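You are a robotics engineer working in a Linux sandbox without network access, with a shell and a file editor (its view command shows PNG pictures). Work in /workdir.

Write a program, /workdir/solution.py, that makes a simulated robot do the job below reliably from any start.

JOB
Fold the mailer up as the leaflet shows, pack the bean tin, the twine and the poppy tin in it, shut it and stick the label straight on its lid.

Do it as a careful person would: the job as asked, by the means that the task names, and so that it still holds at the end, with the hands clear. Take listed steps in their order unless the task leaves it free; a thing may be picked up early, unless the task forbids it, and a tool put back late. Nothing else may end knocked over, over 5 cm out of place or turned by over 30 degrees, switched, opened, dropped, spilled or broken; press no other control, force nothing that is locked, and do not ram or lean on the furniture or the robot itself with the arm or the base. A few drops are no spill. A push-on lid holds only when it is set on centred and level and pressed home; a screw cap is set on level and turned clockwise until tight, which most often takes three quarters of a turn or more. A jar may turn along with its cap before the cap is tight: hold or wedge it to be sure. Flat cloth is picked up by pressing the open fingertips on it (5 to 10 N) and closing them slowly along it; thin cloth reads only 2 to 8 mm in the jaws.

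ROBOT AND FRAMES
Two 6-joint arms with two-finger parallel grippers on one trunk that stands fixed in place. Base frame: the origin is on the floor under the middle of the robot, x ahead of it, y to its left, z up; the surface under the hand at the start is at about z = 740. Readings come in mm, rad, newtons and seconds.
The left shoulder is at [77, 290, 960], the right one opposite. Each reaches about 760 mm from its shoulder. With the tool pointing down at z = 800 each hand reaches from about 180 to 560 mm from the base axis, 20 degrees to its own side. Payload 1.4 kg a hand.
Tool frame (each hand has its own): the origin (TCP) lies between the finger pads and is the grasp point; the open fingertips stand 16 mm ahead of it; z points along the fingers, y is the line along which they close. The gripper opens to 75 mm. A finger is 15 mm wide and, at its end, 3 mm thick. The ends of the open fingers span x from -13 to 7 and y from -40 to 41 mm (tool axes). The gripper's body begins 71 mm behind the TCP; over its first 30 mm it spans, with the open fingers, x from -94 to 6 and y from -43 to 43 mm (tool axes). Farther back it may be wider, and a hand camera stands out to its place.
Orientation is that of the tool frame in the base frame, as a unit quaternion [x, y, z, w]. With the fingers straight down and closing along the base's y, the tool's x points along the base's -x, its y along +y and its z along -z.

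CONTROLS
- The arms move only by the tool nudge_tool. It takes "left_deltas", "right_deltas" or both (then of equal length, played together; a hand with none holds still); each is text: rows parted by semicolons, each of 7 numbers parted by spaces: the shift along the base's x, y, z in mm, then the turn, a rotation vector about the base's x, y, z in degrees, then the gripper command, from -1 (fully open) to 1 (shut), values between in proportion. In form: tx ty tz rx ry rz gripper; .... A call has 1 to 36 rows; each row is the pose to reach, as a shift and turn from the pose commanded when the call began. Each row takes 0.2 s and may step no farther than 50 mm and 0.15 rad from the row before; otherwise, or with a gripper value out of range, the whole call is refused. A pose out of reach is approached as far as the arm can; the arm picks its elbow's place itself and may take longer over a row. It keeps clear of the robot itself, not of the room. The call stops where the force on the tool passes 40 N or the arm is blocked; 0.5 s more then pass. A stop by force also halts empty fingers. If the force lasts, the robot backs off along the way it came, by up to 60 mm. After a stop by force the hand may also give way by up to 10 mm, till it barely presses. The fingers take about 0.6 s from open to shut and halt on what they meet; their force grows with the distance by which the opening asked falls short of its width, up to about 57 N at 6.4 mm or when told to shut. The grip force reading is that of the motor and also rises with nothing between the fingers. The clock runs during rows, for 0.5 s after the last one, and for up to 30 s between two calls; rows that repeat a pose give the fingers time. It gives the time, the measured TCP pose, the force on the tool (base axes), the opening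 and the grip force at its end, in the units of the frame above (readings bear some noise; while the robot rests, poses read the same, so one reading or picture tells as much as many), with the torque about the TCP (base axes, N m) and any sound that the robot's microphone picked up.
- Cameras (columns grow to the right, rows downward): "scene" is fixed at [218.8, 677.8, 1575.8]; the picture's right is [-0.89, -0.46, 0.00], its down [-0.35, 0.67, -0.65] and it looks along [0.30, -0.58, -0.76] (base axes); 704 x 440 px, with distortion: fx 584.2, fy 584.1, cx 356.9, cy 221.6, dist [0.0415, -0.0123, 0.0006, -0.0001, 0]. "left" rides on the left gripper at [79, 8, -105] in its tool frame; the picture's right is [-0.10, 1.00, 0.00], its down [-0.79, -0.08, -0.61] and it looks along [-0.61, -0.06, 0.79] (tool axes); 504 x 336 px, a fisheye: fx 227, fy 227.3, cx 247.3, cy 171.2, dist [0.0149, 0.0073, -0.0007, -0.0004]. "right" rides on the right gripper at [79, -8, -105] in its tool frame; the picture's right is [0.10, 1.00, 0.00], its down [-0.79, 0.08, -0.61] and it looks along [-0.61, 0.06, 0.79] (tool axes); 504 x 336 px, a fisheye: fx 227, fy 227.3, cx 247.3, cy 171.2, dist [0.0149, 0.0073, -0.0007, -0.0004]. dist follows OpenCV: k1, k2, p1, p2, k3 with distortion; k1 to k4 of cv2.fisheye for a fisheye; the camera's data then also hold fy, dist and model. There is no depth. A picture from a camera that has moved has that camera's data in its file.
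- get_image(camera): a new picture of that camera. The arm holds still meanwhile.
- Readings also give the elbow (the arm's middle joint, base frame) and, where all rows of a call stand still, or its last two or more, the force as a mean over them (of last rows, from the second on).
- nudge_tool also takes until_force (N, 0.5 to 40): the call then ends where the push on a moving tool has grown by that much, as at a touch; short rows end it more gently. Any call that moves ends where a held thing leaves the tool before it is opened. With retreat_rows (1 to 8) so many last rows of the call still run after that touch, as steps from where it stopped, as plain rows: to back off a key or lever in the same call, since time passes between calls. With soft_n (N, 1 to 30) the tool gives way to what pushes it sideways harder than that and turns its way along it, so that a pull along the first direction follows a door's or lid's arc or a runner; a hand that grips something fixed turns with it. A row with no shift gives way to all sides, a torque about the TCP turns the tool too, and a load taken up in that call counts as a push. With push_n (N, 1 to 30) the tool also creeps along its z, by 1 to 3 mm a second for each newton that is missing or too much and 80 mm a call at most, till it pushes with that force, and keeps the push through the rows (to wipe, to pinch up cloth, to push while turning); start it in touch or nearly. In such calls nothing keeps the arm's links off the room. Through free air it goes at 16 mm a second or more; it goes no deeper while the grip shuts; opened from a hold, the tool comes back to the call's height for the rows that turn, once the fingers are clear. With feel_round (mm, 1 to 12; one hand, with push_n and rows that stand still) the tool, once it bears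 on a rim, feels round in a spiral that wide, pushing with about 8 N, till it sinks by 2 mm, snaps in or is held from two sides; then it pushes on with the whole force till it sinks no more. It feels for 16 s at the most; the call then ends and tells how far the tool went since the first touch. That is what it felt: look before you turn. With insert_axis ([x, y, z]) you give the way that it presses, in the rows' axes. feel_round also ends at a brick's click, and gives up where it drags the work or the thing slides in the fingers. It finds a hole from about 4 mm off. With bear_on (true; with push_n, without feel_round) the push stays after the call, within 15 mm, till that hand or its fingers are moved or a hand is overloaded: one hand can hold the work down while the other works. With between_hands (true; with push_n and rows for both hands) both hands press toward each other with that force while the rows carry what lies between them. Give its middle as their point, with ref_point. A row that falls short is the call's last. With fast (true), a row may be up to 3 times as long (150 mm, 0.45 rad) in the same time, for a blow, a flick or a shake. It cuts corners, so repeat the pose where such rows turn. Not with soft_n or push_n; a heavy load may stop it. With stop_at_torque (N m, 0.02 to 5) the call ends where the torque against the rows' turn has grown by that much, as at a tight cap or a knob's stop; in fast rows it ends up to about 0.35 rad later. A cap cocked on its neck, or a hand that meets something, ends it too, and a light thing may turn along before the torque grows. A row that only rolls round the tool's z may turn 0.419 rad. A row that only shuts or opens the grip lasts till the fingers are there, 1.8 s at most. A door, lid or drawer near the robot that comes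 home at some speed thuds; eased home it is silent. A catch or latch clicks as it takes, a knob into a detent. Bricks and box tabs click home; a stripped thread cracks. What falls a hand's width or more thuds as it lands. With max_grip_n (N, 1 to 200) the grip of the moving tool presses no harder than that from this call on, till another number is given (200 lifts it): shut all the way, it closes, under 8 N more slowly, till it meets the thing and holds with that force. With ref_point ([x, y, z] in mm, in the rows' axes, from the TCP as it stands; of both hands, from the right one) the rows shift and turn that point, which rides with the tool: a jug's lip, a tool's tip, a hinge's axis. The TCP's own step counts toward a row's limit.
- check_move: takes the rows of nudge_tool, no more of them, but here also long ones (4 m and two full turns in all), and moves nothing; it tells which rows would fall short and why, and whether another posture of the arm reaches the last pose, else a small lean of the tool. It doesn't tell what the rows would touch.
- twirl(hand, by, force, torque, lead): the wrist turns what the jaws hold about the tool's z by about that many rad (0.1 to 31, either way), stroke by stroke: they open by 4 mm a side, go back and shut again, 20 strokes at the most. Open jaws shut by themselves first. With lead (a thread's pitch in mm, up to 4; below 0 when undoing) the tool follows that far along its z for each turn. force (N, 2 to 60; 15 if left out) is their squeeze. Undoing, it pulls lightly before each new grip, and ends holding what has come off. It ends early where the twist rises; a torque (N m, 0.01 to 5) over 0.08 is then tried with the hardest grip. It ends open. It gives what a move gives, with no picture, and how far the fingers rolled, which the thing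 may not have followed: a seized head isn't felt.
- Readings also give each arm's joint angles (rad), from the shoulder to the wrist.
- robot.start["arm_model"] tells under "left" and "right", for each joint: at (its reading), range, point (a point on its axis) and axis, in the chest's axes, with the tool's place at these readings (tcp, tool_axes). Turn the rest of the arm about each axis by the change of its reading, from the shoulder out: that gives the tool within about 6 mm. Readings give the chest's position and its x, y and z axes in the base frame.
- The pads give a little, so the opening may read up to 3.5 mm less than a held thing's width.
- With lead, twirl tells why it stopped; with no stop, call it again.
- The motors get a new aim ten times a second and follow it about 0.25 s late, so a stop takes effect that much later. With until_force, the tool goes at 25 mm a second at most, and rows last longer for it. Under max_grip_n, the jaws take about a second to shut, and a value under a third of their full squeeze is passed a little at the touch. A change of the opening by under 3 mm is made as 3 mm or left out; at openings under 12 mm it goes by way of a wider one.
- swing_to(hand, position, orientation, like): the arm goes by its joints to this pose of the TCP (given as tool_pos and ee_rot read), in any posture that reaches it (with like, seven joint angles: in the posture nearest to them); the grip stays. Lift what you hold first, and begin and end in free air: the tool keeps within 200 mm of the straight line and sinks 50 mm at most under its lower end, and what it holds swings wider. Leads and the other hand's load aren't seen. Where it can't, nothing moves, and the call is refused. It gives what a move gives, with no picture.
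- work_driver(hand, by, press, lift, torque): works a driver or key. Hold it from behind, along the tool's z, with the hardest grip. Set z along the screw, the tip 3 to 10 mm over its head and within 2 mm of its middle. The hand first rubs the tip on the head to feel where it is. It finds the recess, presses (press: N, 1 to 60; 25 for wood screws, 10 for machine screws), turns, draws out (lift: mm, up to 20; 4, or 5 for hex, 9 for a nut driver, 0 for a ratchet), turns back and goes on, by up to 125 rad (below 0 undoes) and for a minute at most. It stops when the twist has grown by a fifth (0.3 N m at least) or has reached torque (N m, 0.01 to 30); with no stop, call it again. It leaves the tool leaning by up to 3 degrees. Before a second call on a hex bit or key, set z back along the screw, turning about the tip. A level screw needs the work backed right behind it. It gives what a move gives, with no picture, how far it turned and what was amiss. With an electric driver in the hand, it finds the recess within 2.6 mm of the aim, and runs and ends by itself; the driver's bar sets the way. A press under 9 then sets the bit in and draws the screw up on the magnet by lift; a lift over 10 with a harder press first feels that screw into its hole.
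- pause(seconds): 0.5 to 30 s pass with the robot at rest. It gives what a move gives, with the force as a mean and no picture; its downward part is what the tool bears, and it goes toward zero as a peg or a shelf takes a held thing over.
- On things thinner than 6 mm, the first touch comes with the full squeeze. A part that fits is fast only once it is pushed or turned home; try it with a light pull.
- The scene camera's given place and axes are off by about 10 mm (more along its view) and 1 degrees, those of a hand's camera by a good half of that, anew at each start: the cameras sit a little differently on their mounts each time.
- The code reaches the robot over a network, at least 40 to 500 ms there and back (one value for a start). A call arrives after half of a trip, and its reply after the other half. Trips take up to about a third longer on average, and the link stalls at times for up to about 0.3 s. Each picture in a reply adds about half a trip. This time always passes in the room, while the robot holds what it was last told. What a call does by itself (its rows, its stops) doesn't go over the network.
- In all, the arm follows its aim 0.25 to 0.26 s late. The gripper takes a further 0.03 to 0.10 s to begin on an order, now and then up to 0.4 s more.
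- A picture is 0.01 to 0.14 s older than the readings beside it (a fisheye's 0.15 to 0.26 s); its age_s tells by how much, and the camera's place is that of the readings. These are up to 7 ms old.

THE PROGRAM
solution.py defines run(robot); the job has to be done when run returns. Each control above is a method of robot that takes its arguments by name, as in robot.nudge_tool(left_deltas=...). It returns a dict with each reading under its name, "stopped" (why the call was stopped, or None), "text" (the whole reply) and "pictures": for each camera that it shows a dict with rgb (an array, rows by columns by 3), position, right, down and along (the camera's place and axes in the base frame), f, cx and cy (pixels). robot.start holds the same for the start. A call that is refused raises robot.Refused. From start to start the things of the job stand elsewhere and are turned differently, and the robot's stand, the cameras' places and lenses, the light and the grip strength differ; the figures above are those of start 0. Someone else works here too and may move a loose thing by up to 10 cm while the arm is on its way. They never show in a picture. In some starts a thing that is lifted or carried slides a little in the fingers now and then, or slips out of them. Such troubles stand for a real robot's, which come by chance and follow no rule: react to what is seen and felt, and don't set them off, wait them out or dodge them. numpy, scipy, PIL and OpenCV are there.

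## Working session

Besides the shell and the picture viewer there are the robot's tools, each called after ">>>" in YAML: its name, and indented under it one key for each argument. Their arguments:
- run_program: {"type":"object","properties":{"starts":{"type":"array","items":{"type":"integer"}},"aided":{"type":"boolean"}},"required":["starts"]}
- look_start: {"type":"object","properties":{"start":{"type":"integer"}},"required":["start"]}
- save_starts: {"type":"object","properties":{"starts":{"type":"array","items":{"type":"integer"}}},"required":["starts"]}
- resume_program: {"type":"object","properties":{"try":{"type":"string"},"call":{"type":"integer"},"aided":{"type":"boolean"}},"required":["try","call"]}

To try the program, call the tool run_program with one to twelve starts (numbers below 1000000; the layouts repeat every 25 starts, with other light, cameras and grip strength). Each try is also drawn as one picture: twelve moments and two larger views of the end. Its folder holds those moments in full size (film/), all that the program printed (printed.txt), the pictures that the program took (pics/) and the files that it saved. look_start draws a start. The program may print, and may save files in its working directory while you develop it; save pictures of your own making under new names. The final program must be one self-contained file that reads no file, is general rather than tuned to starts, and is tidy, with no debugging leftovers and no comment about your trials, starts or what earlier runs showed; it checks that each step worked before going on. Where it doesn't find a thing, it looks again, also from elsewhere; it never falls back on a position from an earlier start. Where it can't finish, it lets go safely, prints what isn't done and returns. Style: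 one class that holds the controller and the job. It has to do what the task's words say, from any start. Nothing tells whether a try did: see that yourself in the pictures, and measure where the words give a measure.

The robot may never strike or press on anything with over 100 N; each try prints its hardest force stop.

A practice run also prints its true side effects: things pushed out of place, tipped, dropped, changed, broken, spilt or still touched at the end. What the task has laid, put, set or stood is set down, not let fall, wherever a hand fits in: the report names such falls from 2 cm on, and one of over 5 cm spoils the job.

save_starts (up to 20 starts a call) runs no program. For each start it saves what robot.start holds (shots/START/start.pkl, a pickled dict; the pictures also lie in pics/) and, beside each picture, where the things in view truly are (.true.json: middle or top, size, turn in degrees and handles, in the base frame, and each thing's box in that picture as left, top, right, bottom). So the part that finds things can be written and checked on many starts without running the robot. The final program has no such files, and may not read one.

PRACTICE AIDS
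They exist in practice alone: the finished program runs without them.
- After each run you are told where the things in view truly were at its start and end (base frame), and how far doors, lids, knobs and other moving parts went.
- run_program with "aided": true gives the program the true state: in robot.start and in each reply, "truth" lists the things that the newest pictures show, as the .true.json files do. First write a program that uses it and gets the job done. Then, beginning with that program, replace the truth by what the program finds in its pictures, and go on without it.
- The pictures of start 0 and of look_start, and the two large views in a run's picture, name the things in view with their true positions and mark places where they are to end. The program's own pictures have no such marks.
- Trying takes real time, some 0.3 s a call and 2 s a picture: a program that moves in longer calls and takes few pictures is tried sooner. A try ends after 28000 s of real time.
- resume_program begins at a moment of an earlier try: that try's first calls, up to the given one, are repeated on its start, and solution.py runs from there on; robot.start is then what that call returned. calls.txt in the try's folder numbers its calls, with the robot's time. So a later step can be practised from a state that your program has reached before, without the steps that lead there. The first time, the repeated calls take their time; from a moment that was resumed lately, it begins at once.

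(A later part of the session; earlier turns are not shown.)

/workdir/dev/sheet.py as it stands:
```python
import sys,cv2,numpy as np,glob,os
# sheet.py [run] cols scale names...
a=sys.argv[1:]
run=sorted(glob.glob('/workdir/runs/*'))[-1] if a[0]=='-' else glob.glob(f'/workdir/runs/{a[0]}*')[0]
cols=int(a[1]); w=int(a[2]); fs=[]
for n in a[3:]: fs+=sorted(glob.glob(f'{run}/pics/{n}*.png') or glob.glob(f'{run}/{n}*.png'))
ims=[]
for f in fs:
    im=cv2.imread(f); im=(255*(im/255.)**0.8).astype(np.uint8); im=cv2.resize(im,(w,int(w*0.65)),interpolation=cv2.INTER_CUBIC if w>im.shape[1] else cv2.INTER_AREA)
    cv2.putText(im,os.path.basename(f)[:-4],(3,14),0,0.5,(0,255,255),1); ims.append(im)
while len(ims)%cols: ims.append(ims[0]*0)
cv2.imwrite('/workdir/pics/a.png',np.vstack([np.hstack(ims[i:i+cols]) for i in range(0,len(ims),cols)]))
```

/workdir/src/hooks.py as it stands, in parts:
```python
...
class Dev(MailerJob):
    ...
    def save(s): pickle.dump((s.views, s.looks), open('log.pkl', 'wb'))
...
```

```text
truly, at the start (base frame, mm): mailer middle [394.0, -23.0, 741.0], turned -72.0 degrees; bean tin middle [582.0, -199.0, 748.0], turned 139.0 degrees; mailer inside top [398.0, -21.0, 743.0], turned -72.0 degrees; twine middle [496.0, -333.0, 749.0], turned -149.0 degrees; poppy tin middle [727.0, -262.0, 748.0], turned -112.0 degrees; label middle [597.0, 300.0, 815.0], turned -78.0 degrees; mailer right front ear middle [341.0, -170.0, 741.0], turned to -0.0 degrees (shut 90.0, open 0.0); mailer right inner wall middle [462.0, -226.0, 741.0], turned to 0.0 degrees (shut 90.0, open 0.0); mailer right wall top middle [450.0, -189.0, 741.0], turned to 0.0 degrees (shut 90.0, open 0.0); mailer left front ear middle [264.0, 63.0, 741.0], turned to -0.0 degrees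 (shut 90.0, open 0.0); mailer right outer wall middle [437.0, -151.0, 741.0], turned to -0.0 degrees (shut 90.0, open 0.0); mailer left outer wall middle [351.0, 105.0, 741.0], turned to 0.0 degrees (shut 90.0, open 0.0); mailer left wall top middle [339.0, 143.0, 741.0], turned to 0.0 degrees (shut 90.0, open 0.0); mailer left inner wall middle [326.0, 180.0, 741.0], turned to 0.0 degrees (shut 90.0, open 0.0); mailer front wall middle [301.0, -54.0, 741.0], turned to 0.0 degrees (shut 90.0, open 0.0); mailer left back ear middle [447.0, 124.0, 741.0], turned to 0.0 degrees (shut 90.0, open 0.0)
truly, at the end (base frame, mm): label middle [378.0, -31.0, 814.0], turned -90.0 degrees; mailer right wall top middle [376.0, -125.0, 815.0], turned to 81.1 degrees (shut 90.0, open 0.0); mailer right outer wall middle [376.0, -128.0, 778.0], turned to 89.7 degrees (shut 90.0, open 0.0); mailer right inner wall middle [376.0, -121.0, 780.0], turned to 98.3 degrees (shut 90.0, open 0.0); mailer lid middle [376.0, -29.0, 812.0], turned to 91.2 degrees (shut 90.0, open 0.0); mailer front wall middle [314.0, -29.0, 778.0], turned to 89.3 degrees (shut 90.0, open 0.0); mailer tuck flap middle [317.0, -29.0, 777.0], turned to 88.5 degrees (shut 90.0, open 0.0); mailer back wall middle [437.0, -29.0, 778.0], turned to 91.0 degrees (shut 90.0, open 0.0); mailer left wall top middle [376.0, 66.0, 815.0], turned to 83.5 degrees (shut 90.0, open 0.0); mailer left lid wing middle [377.0, 57.0, 785.0], turned to 91.5 degrees (shut 90.0, open 0.0); mailer left inner wall middle [376.0, 62.0, 779.0], turned to 95.9 degrees (shut 90.0, open 0.0); mailer left outer wall middle [376.0, 69.0, 778.0], turned to 89.7 degrees (shut 90.0, open 0.0); new foam ring middle [365.0, 700.0, 754.0], turned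 0.0 degrees; scrap tray middle [525.0, 590.0, 752.0], turned -90.0 degrees
truly, parts that move: mailer right front ear turns from 90 (shut) to 0 (open) degrees: -0 at the start, -0 to 155.9 on the way, 89.6 at the end; mailer right inner wall turns from 90 (shut) to 0 (open) degrees: 0 at the start, 0 to 109.4 on the way, 98.3 at the end; mailer right wall top turns from 90 (shut) to 0 (open) degrees: 0 at the start, -1 to 98.4 on the way, 81.1 at the end; mailer left front ear turns from 90 (shut) to 0 (open) degrees: -0 at the start, -0 to 155.7 on the way, 89.6 at the end; mailer right outer wall turns from 90 (shut) to 0 (open) degrees: -0 at the start, -0 to 90.4 on the way, 89.7 at the end; mailer left outer wall turns from 90 (shut) to 0 (open) degrees: 0 at the start, -0.9 to 90.4 on the way, 89.7 at the end; mailer left wall top turns from 90 (shut) to 0 (open) degrees: 0 at the start, -5.4 to 83.5 on the way, 83.5 at the end; mailer left inner wall turns from 90 (shut) to 0 (open) degrees: 0 at the start, 0 to 108.5 on the way, 95.9 at the end

start 7007: the program ran to its end; ended at 1445 s after 650 calls; force stops 0; side effects: none; picture: runs/124_start7007/film.png
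truly, at the start (base frame, mm): mailer middle [421.0, -37.0, 741.0], turned -89.0 degrees; bean tin middle [421.0, -383.0, 748.0], turned -120.0 degrees; mailer inside top [425.0, -37.0, 743.0], turned -89.0 degrees; twine middle [679.0, -358.0, 749.0], turned -129.0 degrees; poppy tin middle [572.0, -266.0, 748.0], turned -148.0 degrees; label middle [507.0, 372.0, 815.0], turned -76.0 degrees; mailer right inner wall middle [426.0, -251.0, 741.0], turned to 0.0 degrees (shut 90.0, open 0.0); mailer right wall top middle [425.0, -212.0, 741.0], turned to 0.0 degrees (shut 90.0, open 0.0); mailer right outer wall middle [424.0, -172.0, 741.0], turned to 0.0 degrees (shut 90.0, open 0.0); mailer right front ear middle [327.0, -162.0, 741.0], turned to -0.0 degrees (shut 90.0, open 0.0); mailer right back ear middle [521.0, -157.0, 741.0], turned to 0.0 degrees (shut 90.0, open 0.0); label feeder middle [543.0, 381.0, 777.0], turned -76.0 degrees; new foam ring middle [415.0, 650.0, 754.0], turned 0.0 degrees; mailer left inner wall middle [416.0, 177.0, 741.0], turned to 0.0 degrees (shut 90.0, open 0.0); mailer front wall middle [323.0, -40.0, 741.0], turned to 0.0 degrees (shut 90.0, open 0.0); mailer right lid wing middle [618.0, -147.0, 741.0], turned to 0.0 degrees (shut 90.0, open 0.0)
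truly, at the end (base frame, mm): label middle [362.0, -33.0, 814.0], turned -89.0 degrees; mailer right wall top middle [361.0, -127.0, 815.0], turned to 80.7 degrees (shut 90.0, open 0.0); mailer right outer wall middle [361.0, -130.0, 778.0], turned to 89.7 degrees (shut 90.0, open 0.0); mailer right inner wall middle [361.0, -123.0, 780.0], turned to 98.6 degrees (shut 90.0, open 0.0); mailer lid middle [361.0, -32.0, 812.0], turned to 91.2 degrees (shut 90.0, open 0.0); mailer front wall middle [299.0, -32.0, 778.0], turned to 89.3 degrees (shut 90.0, open 0.0); mailer left wall top middle [361.0, 63.0, 815.0], turned to 81.0 degrees (shut 90.0, open 0.0); label feeder middle [543.0, 381.0, 777.0], turned -77.0 degrees; new foam ring middle [415.0, 650.0, 754.0], turned 0.0 degrees; mailer left inner wall middle [361.0, 60.0, 780.0], turned to 98.4 degrees (shut 90.0, open 0.0); mailer left outer wall middle [361.0, 67.0, 778.0], turned to 89.7 degrees (shut 90.0, open 0.0); scrap tray middle [575.0, 540.0, 752.0], turned -90.0 degrees
truly, parts that move: mailer right inner wall turns from 90 (shut) to 0 (open) degrees: 0 at the start, 0 to 108.6 on the way, 98.6 at the end; mailer right wall top turns from 90 (shut) to 0 (open) degrees: 0 at the start, -0.7 to 97.6 on the way, 80.7 at the end; mailer right outer wall turns from 90 (shut) to 0 (open) degrees: 0 at the start, 0 to 90.4 on the way, 89.7 at the end; mailer right front ear turns from 90 (shut) to 0 (open) degrees: -0 at the start, -0 to 156.5 on the way, 89.6 at the end; mailer right back ear turns from 90 (shut) to 0 (open) degrees: 0 at the start, -29.6 to 162.3 on the way, 89.6 at the end; mailer left inner wall turns from 90 (shut) to 0 (open) degrees: 0 at the start, 0 to 107.9 on the way, 98.4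 at the end; mailer front wall turns from 90 (shut) to 0 (open) degrees: 0 at the start, 0 to 125.4 on the way, 89.3 at the end; mailer right lid wing turns from 90 (shut) to 0 (open) degrees: 0 at the start, 0 to 172 on the way, 92.2 at the end

start 7008: the program ran to its end; ended at 1342 s after 712 calls; force stops 0; side effects: none; picture: runs/124_start7008/film.png
truly, at the start (base frame, mm): mailer middle [355.0, 63.0, 741.0], turned -86.0 degrees; bean tin middle [266.0, -197.0, 748.0], turned 103.0 degrees; mailer inside top [359.0, 63.0, 743.0], turned -86.0 degrees; twine middle [453.0, -296.0, 749.0], turned 150.0 degrees; poppy tin middle [532.0, -178.0, 748.0], turned -14.0 degrees; label middle [370.0, 376.0, 815.0], turned -55.0 degrees; mailer right wall top middle [367.0, -112.0, 741.0], turned to 0.0 degrees (shut 90.0, open 0.0); mailer right front ear middle [267.0, -67.0, 741.0], turned to -0.0 degrees (shut 90.0, open 0.0); mailer right inner wall middle [370.0, -151.0, 741.0], turned to 0.0 degrees (shut 90.0, open 0.0); mailer front wall middle [257.0, 56.0, 741.0], turned to 0.0 degrees (shut 90.0, open 0.0); mailer right outer wall middle [364.0, -72.0, 741.0], turned to -0.0 degrees (shut 90.0, open 0.0); mailer left front ear middle [249.0, 178.0, 741.0], turned to -0.0 degrees (shut 90.0, open 0.0); mailer left outer wall middle [345.0, 197.0, 741.0], turned to 0.0 degrees (shut 90.0, open 0.0); mailer left wall top middle [342.0, 237.0, 741.0], turned to 0.0 degrees (shut 90.0, open 0.0); mailer back wall middle [453.0, 70.0, 741.0], turned to -0.0 degrees (shut 90.0, open 0.0); mailer left back ear middle [442.0, 192.0, 741.0], turned to 0.0 degrees (shut 90.0, open 0.0)
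truly, at the end (base frame, mm): label middle [362.0, -24.0, 814.0], turned -89.0 degrees; mailer left wall top middle [364.0, 65.0, 815.0], turned to 81.0 degrees (shut 90.0, open 0.0); mailer left lid wing middle [365.0, 56.0, 785.0], turned to 91.5 degrees (shut 90.0, open 0.0); mailer left outer wall middle [364.0, 69.0, 778.0], turned to 89.7 degrees (shut 90.0, open 0.0); mailer left inner wall middle [364.0, 62.0, 780.0], turned to 98.4 degrees (shut 90.0, open 0.0); mailer lid middle [364.0, -30.0, 812.0], turned to 91.2 degrees (shut 90.0, open 0.0); mailer right wall top middle [364.0, -125.0, 815.0], turned to 80.4 degrees (shut 90.0, open 0.0); mailer back wall middle [425.0, -30.0, 778.0], turned to 91.0 degrees (shut 90.0, open 0.0); mailer tuck flap middle [305.0, -30.0, 777.0], turned to 88.5 degrees (shut 90.0, open 0.0); mailer front wall middle [302.0, -30.0, 778.0], turned to 89.3 degrees (shut 90.0, open 0.0); mailer right outer wall middle [364.0, -128.0, 778.0], turned to 89.7 degrees (shut 90.0, open 0.0); mailer right inner wall middle [364.0, -121.0, 780.0], turned to 99.0 degrees (shut 90.0, open 0.0); label feeder middle [401.0, 398.0, 777.0], turned -55.0 degrees
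truly, parts that move: mailer right wall top turns from 90 (shut) to 0 (open) degrees: 0 at the start, -0.6 to 98.3 on the way, 80.4 at the end; mailer right front ear turns from 90 (shut) to 0 (open) degrees: -0 at the start, -0 to 155.5 on the way, 89.6 at the end; mailer right inner wall turns from 90 (shut) to 0 (open) degrees: 0 at the start, 0 to 112.5 on the way, 99 at the end; mailer front wall turns from 90 (shut) to 0 (open) degrees: 0 at the start, 0 to 128 on the way, 89.3 at the end; mailer right outer wall turns from 90 (shut) to 0 (open) degrees: -0 at the start, -0 to 90.4 on the way, 89.7 at the end; mailer left front ear turns from 90 (shut) to 0 (open) degrees: -0 at the start, -0 to 157 on the way, 89.6 at the end; mailer left outer wall turns from 90 (shut) to 0 (open) degrees: 0 at the start, -0.9 to 90.4 on the way, 89.7 at the end; mailer left wall top turns from 90 (shut) to 0 (open) degrees: 0 at the start, -5.3 to 98.4 on the way, 81 at the end

start 7009: the program ran to its end; ended at 1332 s after 674 calls; force stops 0; side effects: none; picture: runs/124_start7009/film.png
truly, at the start (base frame, mm): mailer middle [331.0, -93.0, 741.0], turned -76.0 degrees; bean tin middle [367.0, -428.0, 748.0], turned -147.0 degrees; mailer inside top [335.0, -92.0, 743.0], turned -76.0 degrees; twine middle [591.0, -384.0, 749.0], turned 123.0 degrees; poppy tin middle [536.0, -279.0, 748.0], turned -65.0 degrees; label middle [303.0, 336.0, 815.0], turned -123.0 degrees; mailer left outer wall middle [299.0, 38.0, 741.0], turned to 0.0 degrees (shut 90.0, open 0.0); mailer left wall top middle [289.0, 77.0, 741.0], turned to 0.0 degrees (shut 90.0, open 0.0); mailer left front ear middle [208.0, 3.0, 741.0], turned to -0.0 degrees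 (shut 90.0, open 0.0); mailer left inner wall middle [280.0, 115.0, 741.0], turned to 0.0 degrees (shut 90.0, open 0.0); mailer left back ear middle [396.0, 49.0, 741.0], turned to 0.0 degrees (shut 90.0, open 0.0); mailer right front ear middle [267.0, -235.0, 741.0], turned to -0.0 degrees (shut 90.0, open 0.0); mailer front wall middle [237.0, -117.0, 741.0], turned to 0.0 degrees (shut 90.0, open 0.0); mailer right wall top middle [374.0, -263.0, 741.0], turned to 0.0 degrees (shut 90.0, open 0.0); mailer right inner wall middle [383.0, -301.0, 741.0], turned to 0.0 degrees (shut 90.0, open 0.0); mailer right outer wall middle [364.0, -224.0, 741.0], turned to -0.0 degrees (shut 90.0, open 0.0)
truly, at the end (base frame, mm): label middle [466.0, -48.0, 814.0], turned -122.0 degrees; mailer right wall top middle [428.0, -126.0, 815.0], turned to 81.8 degrees (shut 90.0, open 0.0); mailer right outer wall middle [426.0, -129.0, 778.0], turned to 89.7 degrees (shut 90.0, open 0.0); mailer right inner wall middle [430.0, -123.0, 780.0], turned to 97.6 degrees (shut 90.0, open 0.0); label feeder middle [335.0, 315.0, 777.0], turned -124.0 degrees; mailer lid middle [475.0, -44.0, 812.0], turned to 91.1 degrees (shut 90.0, open 0.0); new foam ring middle [315.0, 600.0, 754.0], turned 0.0 degrees; mailer front wall middle [421.0, -13.0, 778.0], turned to 89.3 degrees (shut 90.0, open 0.0); mailer back wall middle [528.0, -73.0, 778.0], turned to 91.0 degrees (shut 90.0, open 0.0); scrap tray middle [475.0, 490.0, 752.0], turned -90.0 degrees; mailer left wall top middle [521.0, 40.0, 815.0], turned to 80.3 degrees (shut 90.0, open 0.0); mailer left lid wing middle [518.0, 31.0, 785.0], turned to 91.3 degrees (shut 90.0, open 0.0); mailer left inner wall middle [520.0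, 36.0, 780.0], turned to 99.0 degrees (shut 90.0, open 0.0); mailer left outer wall middle [523.0, 42.0, 778.0], turned to 89.7 degrees (shut 90.0, open 0.0); clogged foam ring middle [575.0, 610.0, 754.0], turned 0.0 degrees; cat fountain bowl middle [445.0, 750.0, 789.0], turned -90.0 degrees
truly, parts that move: mailer left outer wall turns from 90 (shut) to 0 (open) degrees: 0 at the start, -0.9 to 90.4 on the way, 89.7 at the end; mailer left wall top turns from 90 (shut) to 0 (open) degrees: 0 at the start, -5.2 to 98.3 on the way, 80.3 at the end; mailer left front ear turns from 90 (shut) to 0 (open) degrees: -0 at the start, -0 to 157.4 on the way, 89.6 at the end; mailer left inner wall turns from 90 (shut) to 0 (open) degrees: 0 at the start, 0 to 113.9 on the way, 99 at the end; mailer left back ear turns from 90 (shut) to 0 (open) degrees: 0 at the start, -27.5 to 171.8 on the way, 89.6 at the end; mailer right front ear turns from 90 (shut) to 0 (open) degrees: -0 at the start, -0 to 157.7 on the way, 89.6 at the end; mailer front wall turns from 90 (shut) to 0 (open) degrees: 0 at the start, 0 to 128.3 on the way, 89.3 at the end; mailer right wall top turns from 90 (shut) to 0 (open) degrees: 0 at the start, -0.5 to 98.4 on the way, 81.8 at the end

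start 7010: the program ran to its end; ended at 1352 s after 658 calls; force stops 0; side effects: none; picture: runs/124_start7010/film.png
truly, at the start (base frame, mm): mailer middle [423.0, 41.0, 741.0], turned -91.0 degrees; bean tin middle [364.0, -299.0, 748.0], turned -119.0 degrees; mailer inside top [427.0, 41.0, 743.0], turned -91.0 degrees; twine middle [490.0, -283.0, 749.0], turned 148.0 degrees; poppy tin middle [539.0, -181.0, 748.0], turned -108.0 degrees; label middle [574.0, 404.0, 815.0], turned -80.0 degrees; mailer front wall middle [325.0, 42.0, 741.0], turned to 0.0 degrees (shut 90.0, open 0.0); mailer left front ear middle [327.0, 165.0, 741.0], turned to -0.0 degrees (shut 90.0, open 0.0); mailer left outer wall middle [424.0, 176.0, 741.0], turned to 0.0 degrees (shut 90.0, open 0.0); mailer right front ear middle [325.0, -81.0, 741.0], turned to -0.0 degrees (shut 90.0, open 0.0); mailer left wall top middle [425.0, 216.0, 741.0], turned to 0.0 degrees (shut 90.0, open 0.0); mailer left inner wall middle [425.0, 255.0, 741.0], turned to 0.0 degrees (shut 90.0, open 0.0); mailer right outer wall middle [421.0, -94.0, 741.0], turned to 0.0 degrees (shut 90.0, open 0.0); mailer back wall middle [521.0, 40.0, 741.0], turned to -0.0 degrees (shut 90.0, open 0.0); mailer left back ear middle [521.0, 163.0, 741.0], turned to 0.0 degrees (shut 90.0, open 0.0); mailer right wall top middle [421.0, -134.0, 741.0], turned to 0.0 degrees (shut 90.0, open 0.0)
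truly, at the end (base frame, mm): label middle [363.0, -30.0, 814.0], turned -91.0 degrees; mailer right wall top middle [360.0, -129.0, 815.0], turned to 80.0 degrees (shut 90.0, open 0.0); mailer right outer wall middle [360.0, -133.0, 778.0], turned to 89.7 degrees (shut 90.0, open 0.0); mailer right inner wall middle [360.0, -126.0, 780.0], turned to 99.4 degrees (shut 90.0, open 0.0); mailer lid middle [362.0, -34.0, 812.0], turned to 91.2 degrees (shut 90.0, open 0.0); mailer front wall middle [300.0, -33.0, 778.0], turned to 89.3 degrees (shut 90.0, open 0.0); mailer left wall top middle [364.0, 61.0, 815.0], turned to 80.9 degrees (shut 90.0, open 0.0); mailer left inner wall middle [364.0, 57.0, 780.0], turned to 98.5 degrees (shut 90.0, open 0.0); mailer left outer wall middle [364.0, 64.0, 778.0], turned to 89.7 degrees (shut 90.0, open 0.0); new foam ring middle [415.0, 700.0, 754.0], turned 0.0 degrees; label feeder middle [610.0, 411.0, 777.0], turned -79.0 degrees; scrap tray middle [575.0, 590.0, 752.0], turned -90.0 degrees
truly, parts that move: mailer front wall turns from 90 (shut) to 0 (open) degrees: 0 at the start, 0 to 131.8 on the way, 89.3 at the end; mailer left front ear turns from 90 (shut) to 0 (open) degrees: -0 at the start, -0 to 156.4 on the way, 89.6 at the end; mailer left outer wall turns from 90 (shut) to 0 (open) degrees: 0 at the start, -0.9 to 90.4 on the way, 89.7 at the end; mailer right front ear turns from 90 (shut) to 0 (open) degrees: -0 at the start, -0 to 156 on the way, 89.6 at the end; mailer left wall top turns from 90 (shut) to 0 (open) degrees: 0 at the start, -5.3 to 98.4 on the way, 80.9 at the end; mailer left inner wall turns from 90 (shut) to 0 (open) degrees: 0 at the start, 0 to 109.6 on the way, 98.5 at the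 end; mailer right outer wall turns from 90 (shut) to 0 (open) degrees: 0 at the start, 0 to 90.4 on the way, 89.7 at the end; mailer back wall turns from 90 (shut) to 0 (open) degrees: -0 at the start, -0 to 151.1 on the way, 91 at the end

start 7011: the program ran to its end; ended at 1394 s after 711 calls; force stops 1, the hardest at 40 N; side effects: none; picture: runs/124_start7011/film.png
truly, at the start (base frame, mm): mailer middle [330.0, 120.0, 741.0], turned -91.0 degrees; bean tin middle [442.0, -225.0, 748.0], turned 56.0 degrees; mailer inside top [334.0, 120.0, 743.0], turned -91.0 degrees; twine middle [644.0, -142.0, 749.0], turned -88.0 degrees; poppy tin middle [444.0, -93.0, 748.0], turned -2.0 degrees; label middle [480.0, 467.0, 815.0], turned -75.0 degrees; mailer left outer wall middle [332.0, 255.0, 741.0], turned to 0.0 degrees (shut 90.0, open 0.0); mailer left wall top middle [332.0, 295.0, 741.0], turned to 0.0 degrees (shut 90.0, open 0.0); mailer left front ear middle [235.0, 244.0, 741.0], turned to -0.0 degrees (shut 90.0, open 0.0); mailer left back ear middle [428.0, 241.0, 741.0], turned to 0.0 degrees (shut 90.0, open 0.0); mailer left inner wall middle [333.0, 334.0, 741.0], turned to 0.0 degrees (shut 90.0, open 0.0); mailer front wall middle [232.0, 121.0, 741.0], turned to 0.0 degrees (shut 90.0, open 0.0); mailer back wall middle [428.0, 119.0, 741.0], turned to -0.0 degrees (shut 90.0, open 0.0); mailer left lid wing middle [526.0, 232.0, 741.0], turned to 0.0 degrees (shut 90.0, open 0.0); mailer lid middle [524.0, 117.0, 741.0], turned to -0.0 degrees (shut 90.0, open 0.0); mailer right outer wall middle [328.0, -15.0, 741.0], turned to 0.0 degrees (shut 90.0, open 0.0)
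truly, at the end (base frame, mm): label middle [373.0, -20.0, 814.0], turned -89.0 degrees; mailer right wall top middle [383.0, -123.0, 815.0], turned to 80.1 degrees (shut 90.0, open 0.0); mailer right outer wall middle [383.0, -126.0, 778.0], turned to 89.7 degrees (shut 90.0, open 0.0); mailer right inner wall middle [383.0, -119.0, 780.0], turned to 99.3 degrees (shut 90.0, open 0.0); mailer lid middle [380.0, -28.0, 812.0], turned to 91.2 degrees (shut 90.0, open 0.0); mailer front wall middle [318.0, -30.0, 778.0], turned to 89.3 degrees (shut 90.0, open 0.0); label feeder middle [508.0, 472.0, 777.0], turned -70.0 degrees; mailer left wall top middle [376.0, 67.0, 815.0], turned to 80.8 degrees (shut 90.0, open 0.0); mailer left inner wall middle [376.0, 64.0, 780.0], turned to 98.6 degrees (shut 90.0, open 0.0); mailer left outer wall middle [376.0, 71.0, 778.0], turned to 89.7 degrees (shut 90.0, open 0.0); scrap tray middle [475.0, 640.0, 752.0], turned -90.0 degrees; new foam ring middle [315.0, 750.0, 754.0], turned 0.0 degrees
truly, parts that move: mailer left outer wall turns from 90 (shut) to 0 (open) degrees: 0 at the start, -0.9 to 90.4 on the way, 89.7 at the end; mailer left wall top turns from 90 (shut) to 0 (open) degrees: 0 at the start, -5.2 to 98.4 on the way, 80.8 at the end; mailer left front ear turns from 90 (shut) to 0 (open) degrees: -0 at the start, -0 to 157 on the way, 89.6 at the end; mailer left back ear turns from 90 (shut) to 0 (open) degrees: 0 at the start, -21.3 to 162.1 on the way, 89.6 at the end; mailer left inner wall turns from 90 (shut) to 0 (open) degrees: 0 at the start, 0 to 113.8 on the way, 98.6 at the end; mailer front wall turns from 90 (shut) to 0 (open) degrees: 0 at the start, 0 to 132.6 on the way, 89.3 at the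 end; mailer back wall turns from 90 (shut) to 0 (open) degrees: -0 at the start, -1.1 to 151.9 on the way, 91 at the end; mailer left lid wing turns from 90 (shut) to 0 (open) degrees: 0 at the start, 0 to 172 on the way, 92.5 at the end
```

```bash
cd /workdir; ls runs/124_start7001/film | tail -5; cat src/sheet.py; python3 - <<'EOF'
import glob,re
from PIL import Image, ImageDraw
for d in sorted(glob.glob('/workdir/runs/124*')):
    L=[l.split()[3] for l in open(d+'/calls.txt') if len(l.split())>3]
    s=''.join('g' if x.startswith('get_image') else 'n' for x in L)
    print(d[-4:],len(s),[(m.start(),len(m[0])) for m in re.finditer('n{17,}',s) if m.start()>len(s)-230], repr(open(d+'/printed.txt').read()[:60]))
im=Image.new('RGB',(4*380,3*260))
for k,d in enumerate(sorted(glob.glob('/workdir/runs/124*'))):
    P=sorted(glob.glob(d+'/pics/*right.png'),key=lambda p:int(p.split('/')[-1].split('_')[0]))
    p=Image.open(P[-1]).convert('RGB').crop((62,10,442,270)); ImageDraw.Draw(p).text((4,4),d[-4:],fill=(255,0,0)); im.paste(p,(k%4*380,k//4*260))
im.save('/tmp/ends.png')
EOF
```

```text
07_939s.png
08_1023s.png
09_1139s.png
10_1190s.png
11_1260s.png
import sys,glob,numpy as np,cv2
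def pics(run): return sorted(glob.glob(f'/workdir/runs/{run}/pics/*.png'),key=lambda p:int(p.split('/')[-1].split('_')[0]))
if __name__=='__main__':
    P=pics(sys.argv[1]); cams=sys.argv[2].split(','); lo,hi=int(sys.argv[3]),int(sys.argv[4]); W=int(sys.argv[5]) if len(sys.argv)>5 else 320
    Q=[p for p in P if any(c in p.split('/')[-1] for c in cams) and lo<=int(p.split('/')[-1].split('_')[0])<=hi]
    ims=[]
    for p in Q:
        im=cv2.imread(p)
        if 'scene' in p and len(sys.argv)>6: a,b,c,d=map(int,sys.argv[6].split(',')); im=im[b:d,a:c]
        im=cv2.resize(im,(W,W*2//3),interpolation=cv2.INTER_AREA); cv2.putText(im,p.split('/')[-1][:-4],(3,14),0,0.5,(0,255,255),1); ims.append(im)
    n=1280//W; ims+=[ims[0]*0]*(-len(ims)%n); cv2.imwrite(sys.argv[7] if len(sys.argv)>7 else '/tmp/a.png',np.vstack([np.hstack(ims[i:i+n]) for i in range(0,len(ims),n)])); print(len(Q))
7000 751 [(586, 23), (612, 24), (639, 24), (666, 24), (693, 24), (734, 17)] 'Setback in shutting the lid: the lid does not stay shut.\nSet'
7001 657 [(430, 25), (568, 23)] ''
7002 708 [(619, 23)] ''
7003 694 [(603, 23)] ''
7004 707 [(616, 23)] ''
7005 705 [(608, 23)] ''
7006 650 [(428, 28), (567, 23)] ''
7007 650 [(565, 23)] ''
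7008 711 [(582, 23), (646, 56)] ''
7009 674 [(570, 23)] ''
7010 657 [(570, 23)] ''
7011 711 [(615, 23)] ''
```

View /tmp/ends.png

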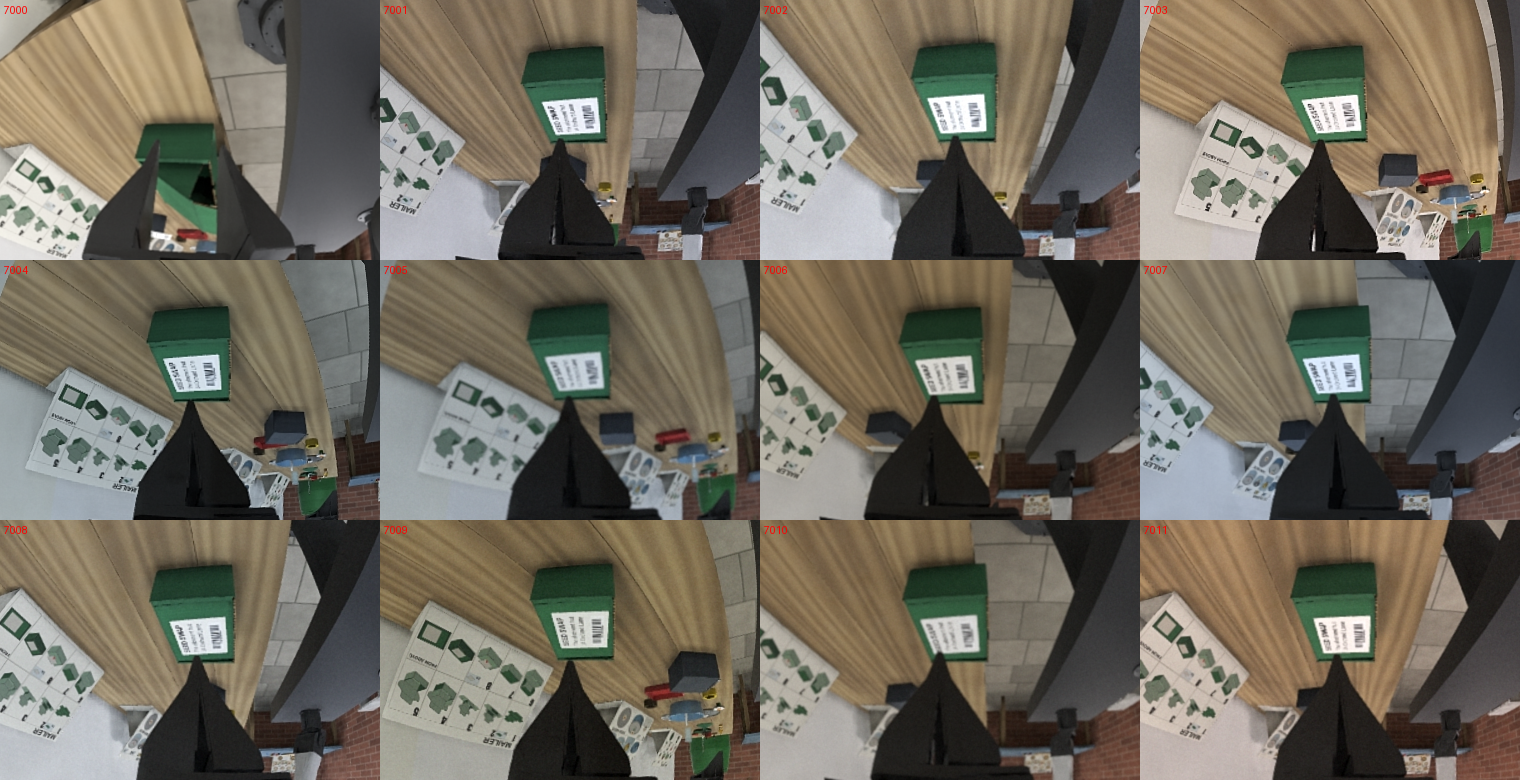

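```bash
cd /workdir; python3 - <<'EOF'
import glob,re
from PIL import Image, ImageDraw
im=Image.new('RGB',(4*380,3*260))
for k,d in enumerate(sorted(glob.glob('/workdir/runs/124*'))):
    L=[l.split()[3] for l in open(d+'/calls.txt') if len(l.split())>3]
    s=''.join('g' if x.startswith('get_image') else 'n' for x in L)
    c=[m.start() for m in re.finditer('n{23}g',s) if m.start()>520][0]
    n=s[:c].count('g')
    P=[p for p in sorted(glob.glob(d+'/pics/*.png'),key=lambda p:int(p.split('/')[-1].split('_')[0])) if not p.split('/')[-1].startswith('000')]
    q=[p for p in P[:n] if 'left' in p][-1]
    p=Image.open(q).convert('RGB').crop((110,30,395,225)).resize((380,260)); ImageDraw.Draw(p).text((4,4),d[-4:]+' '+q.split('/')[-1],fill=(255,0,0)); im.paste(p,(k%4*380,k//4*260))
im.save('/tmp/packed.png')
EOF
cd src; python3 sheet.py 124_start7000 left,right 615 760 320 0,0,704,440 /tmp/a.png
```

```text
14
```

View /tmp/packed.png

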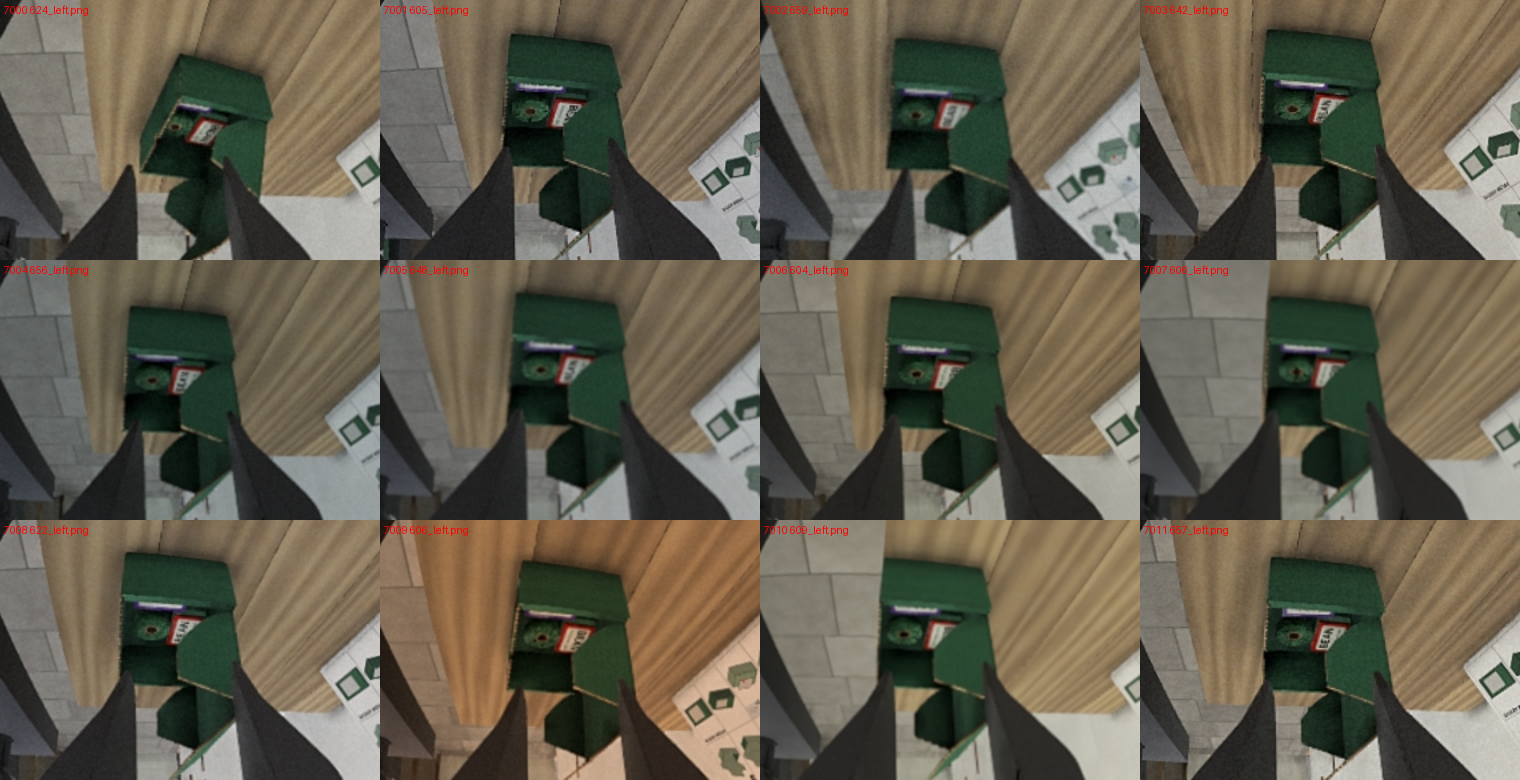

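View /tmp/a.png

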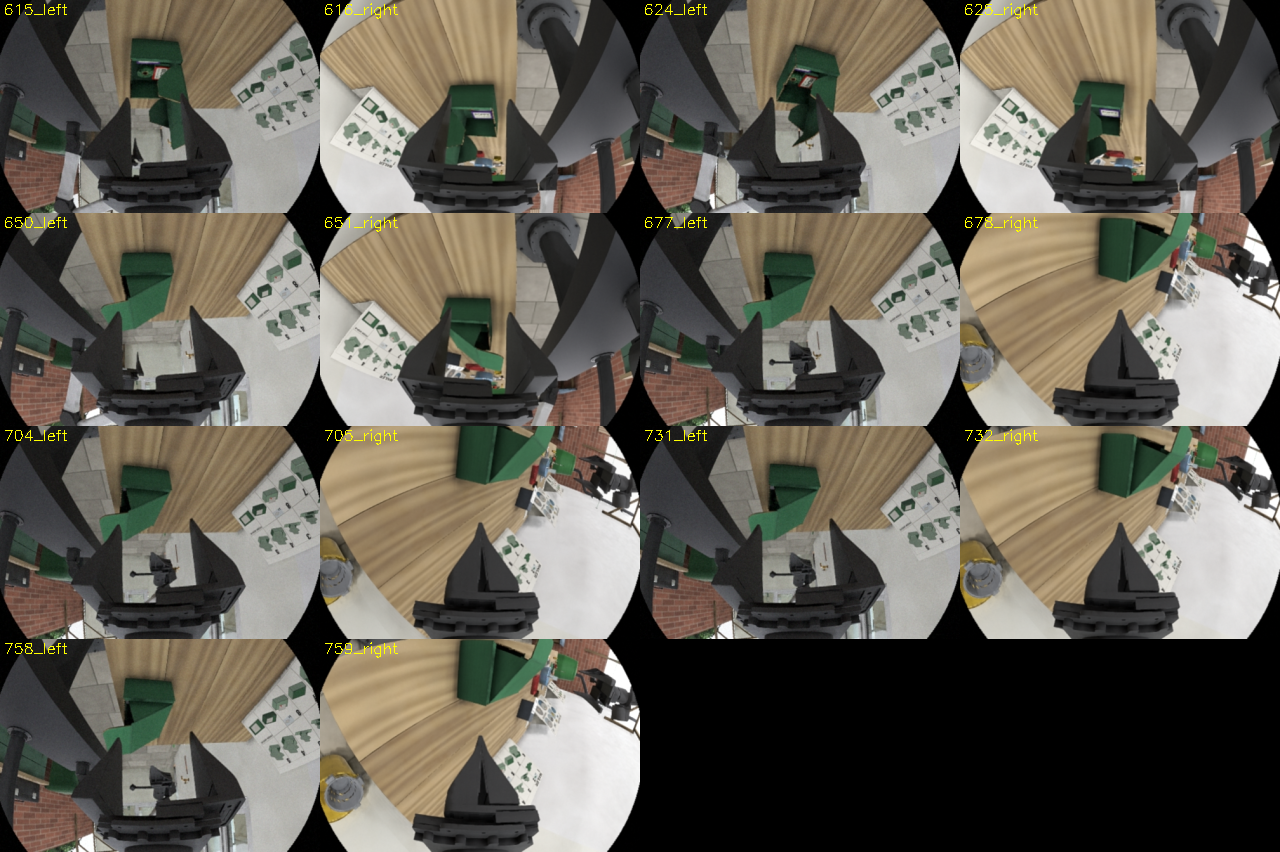

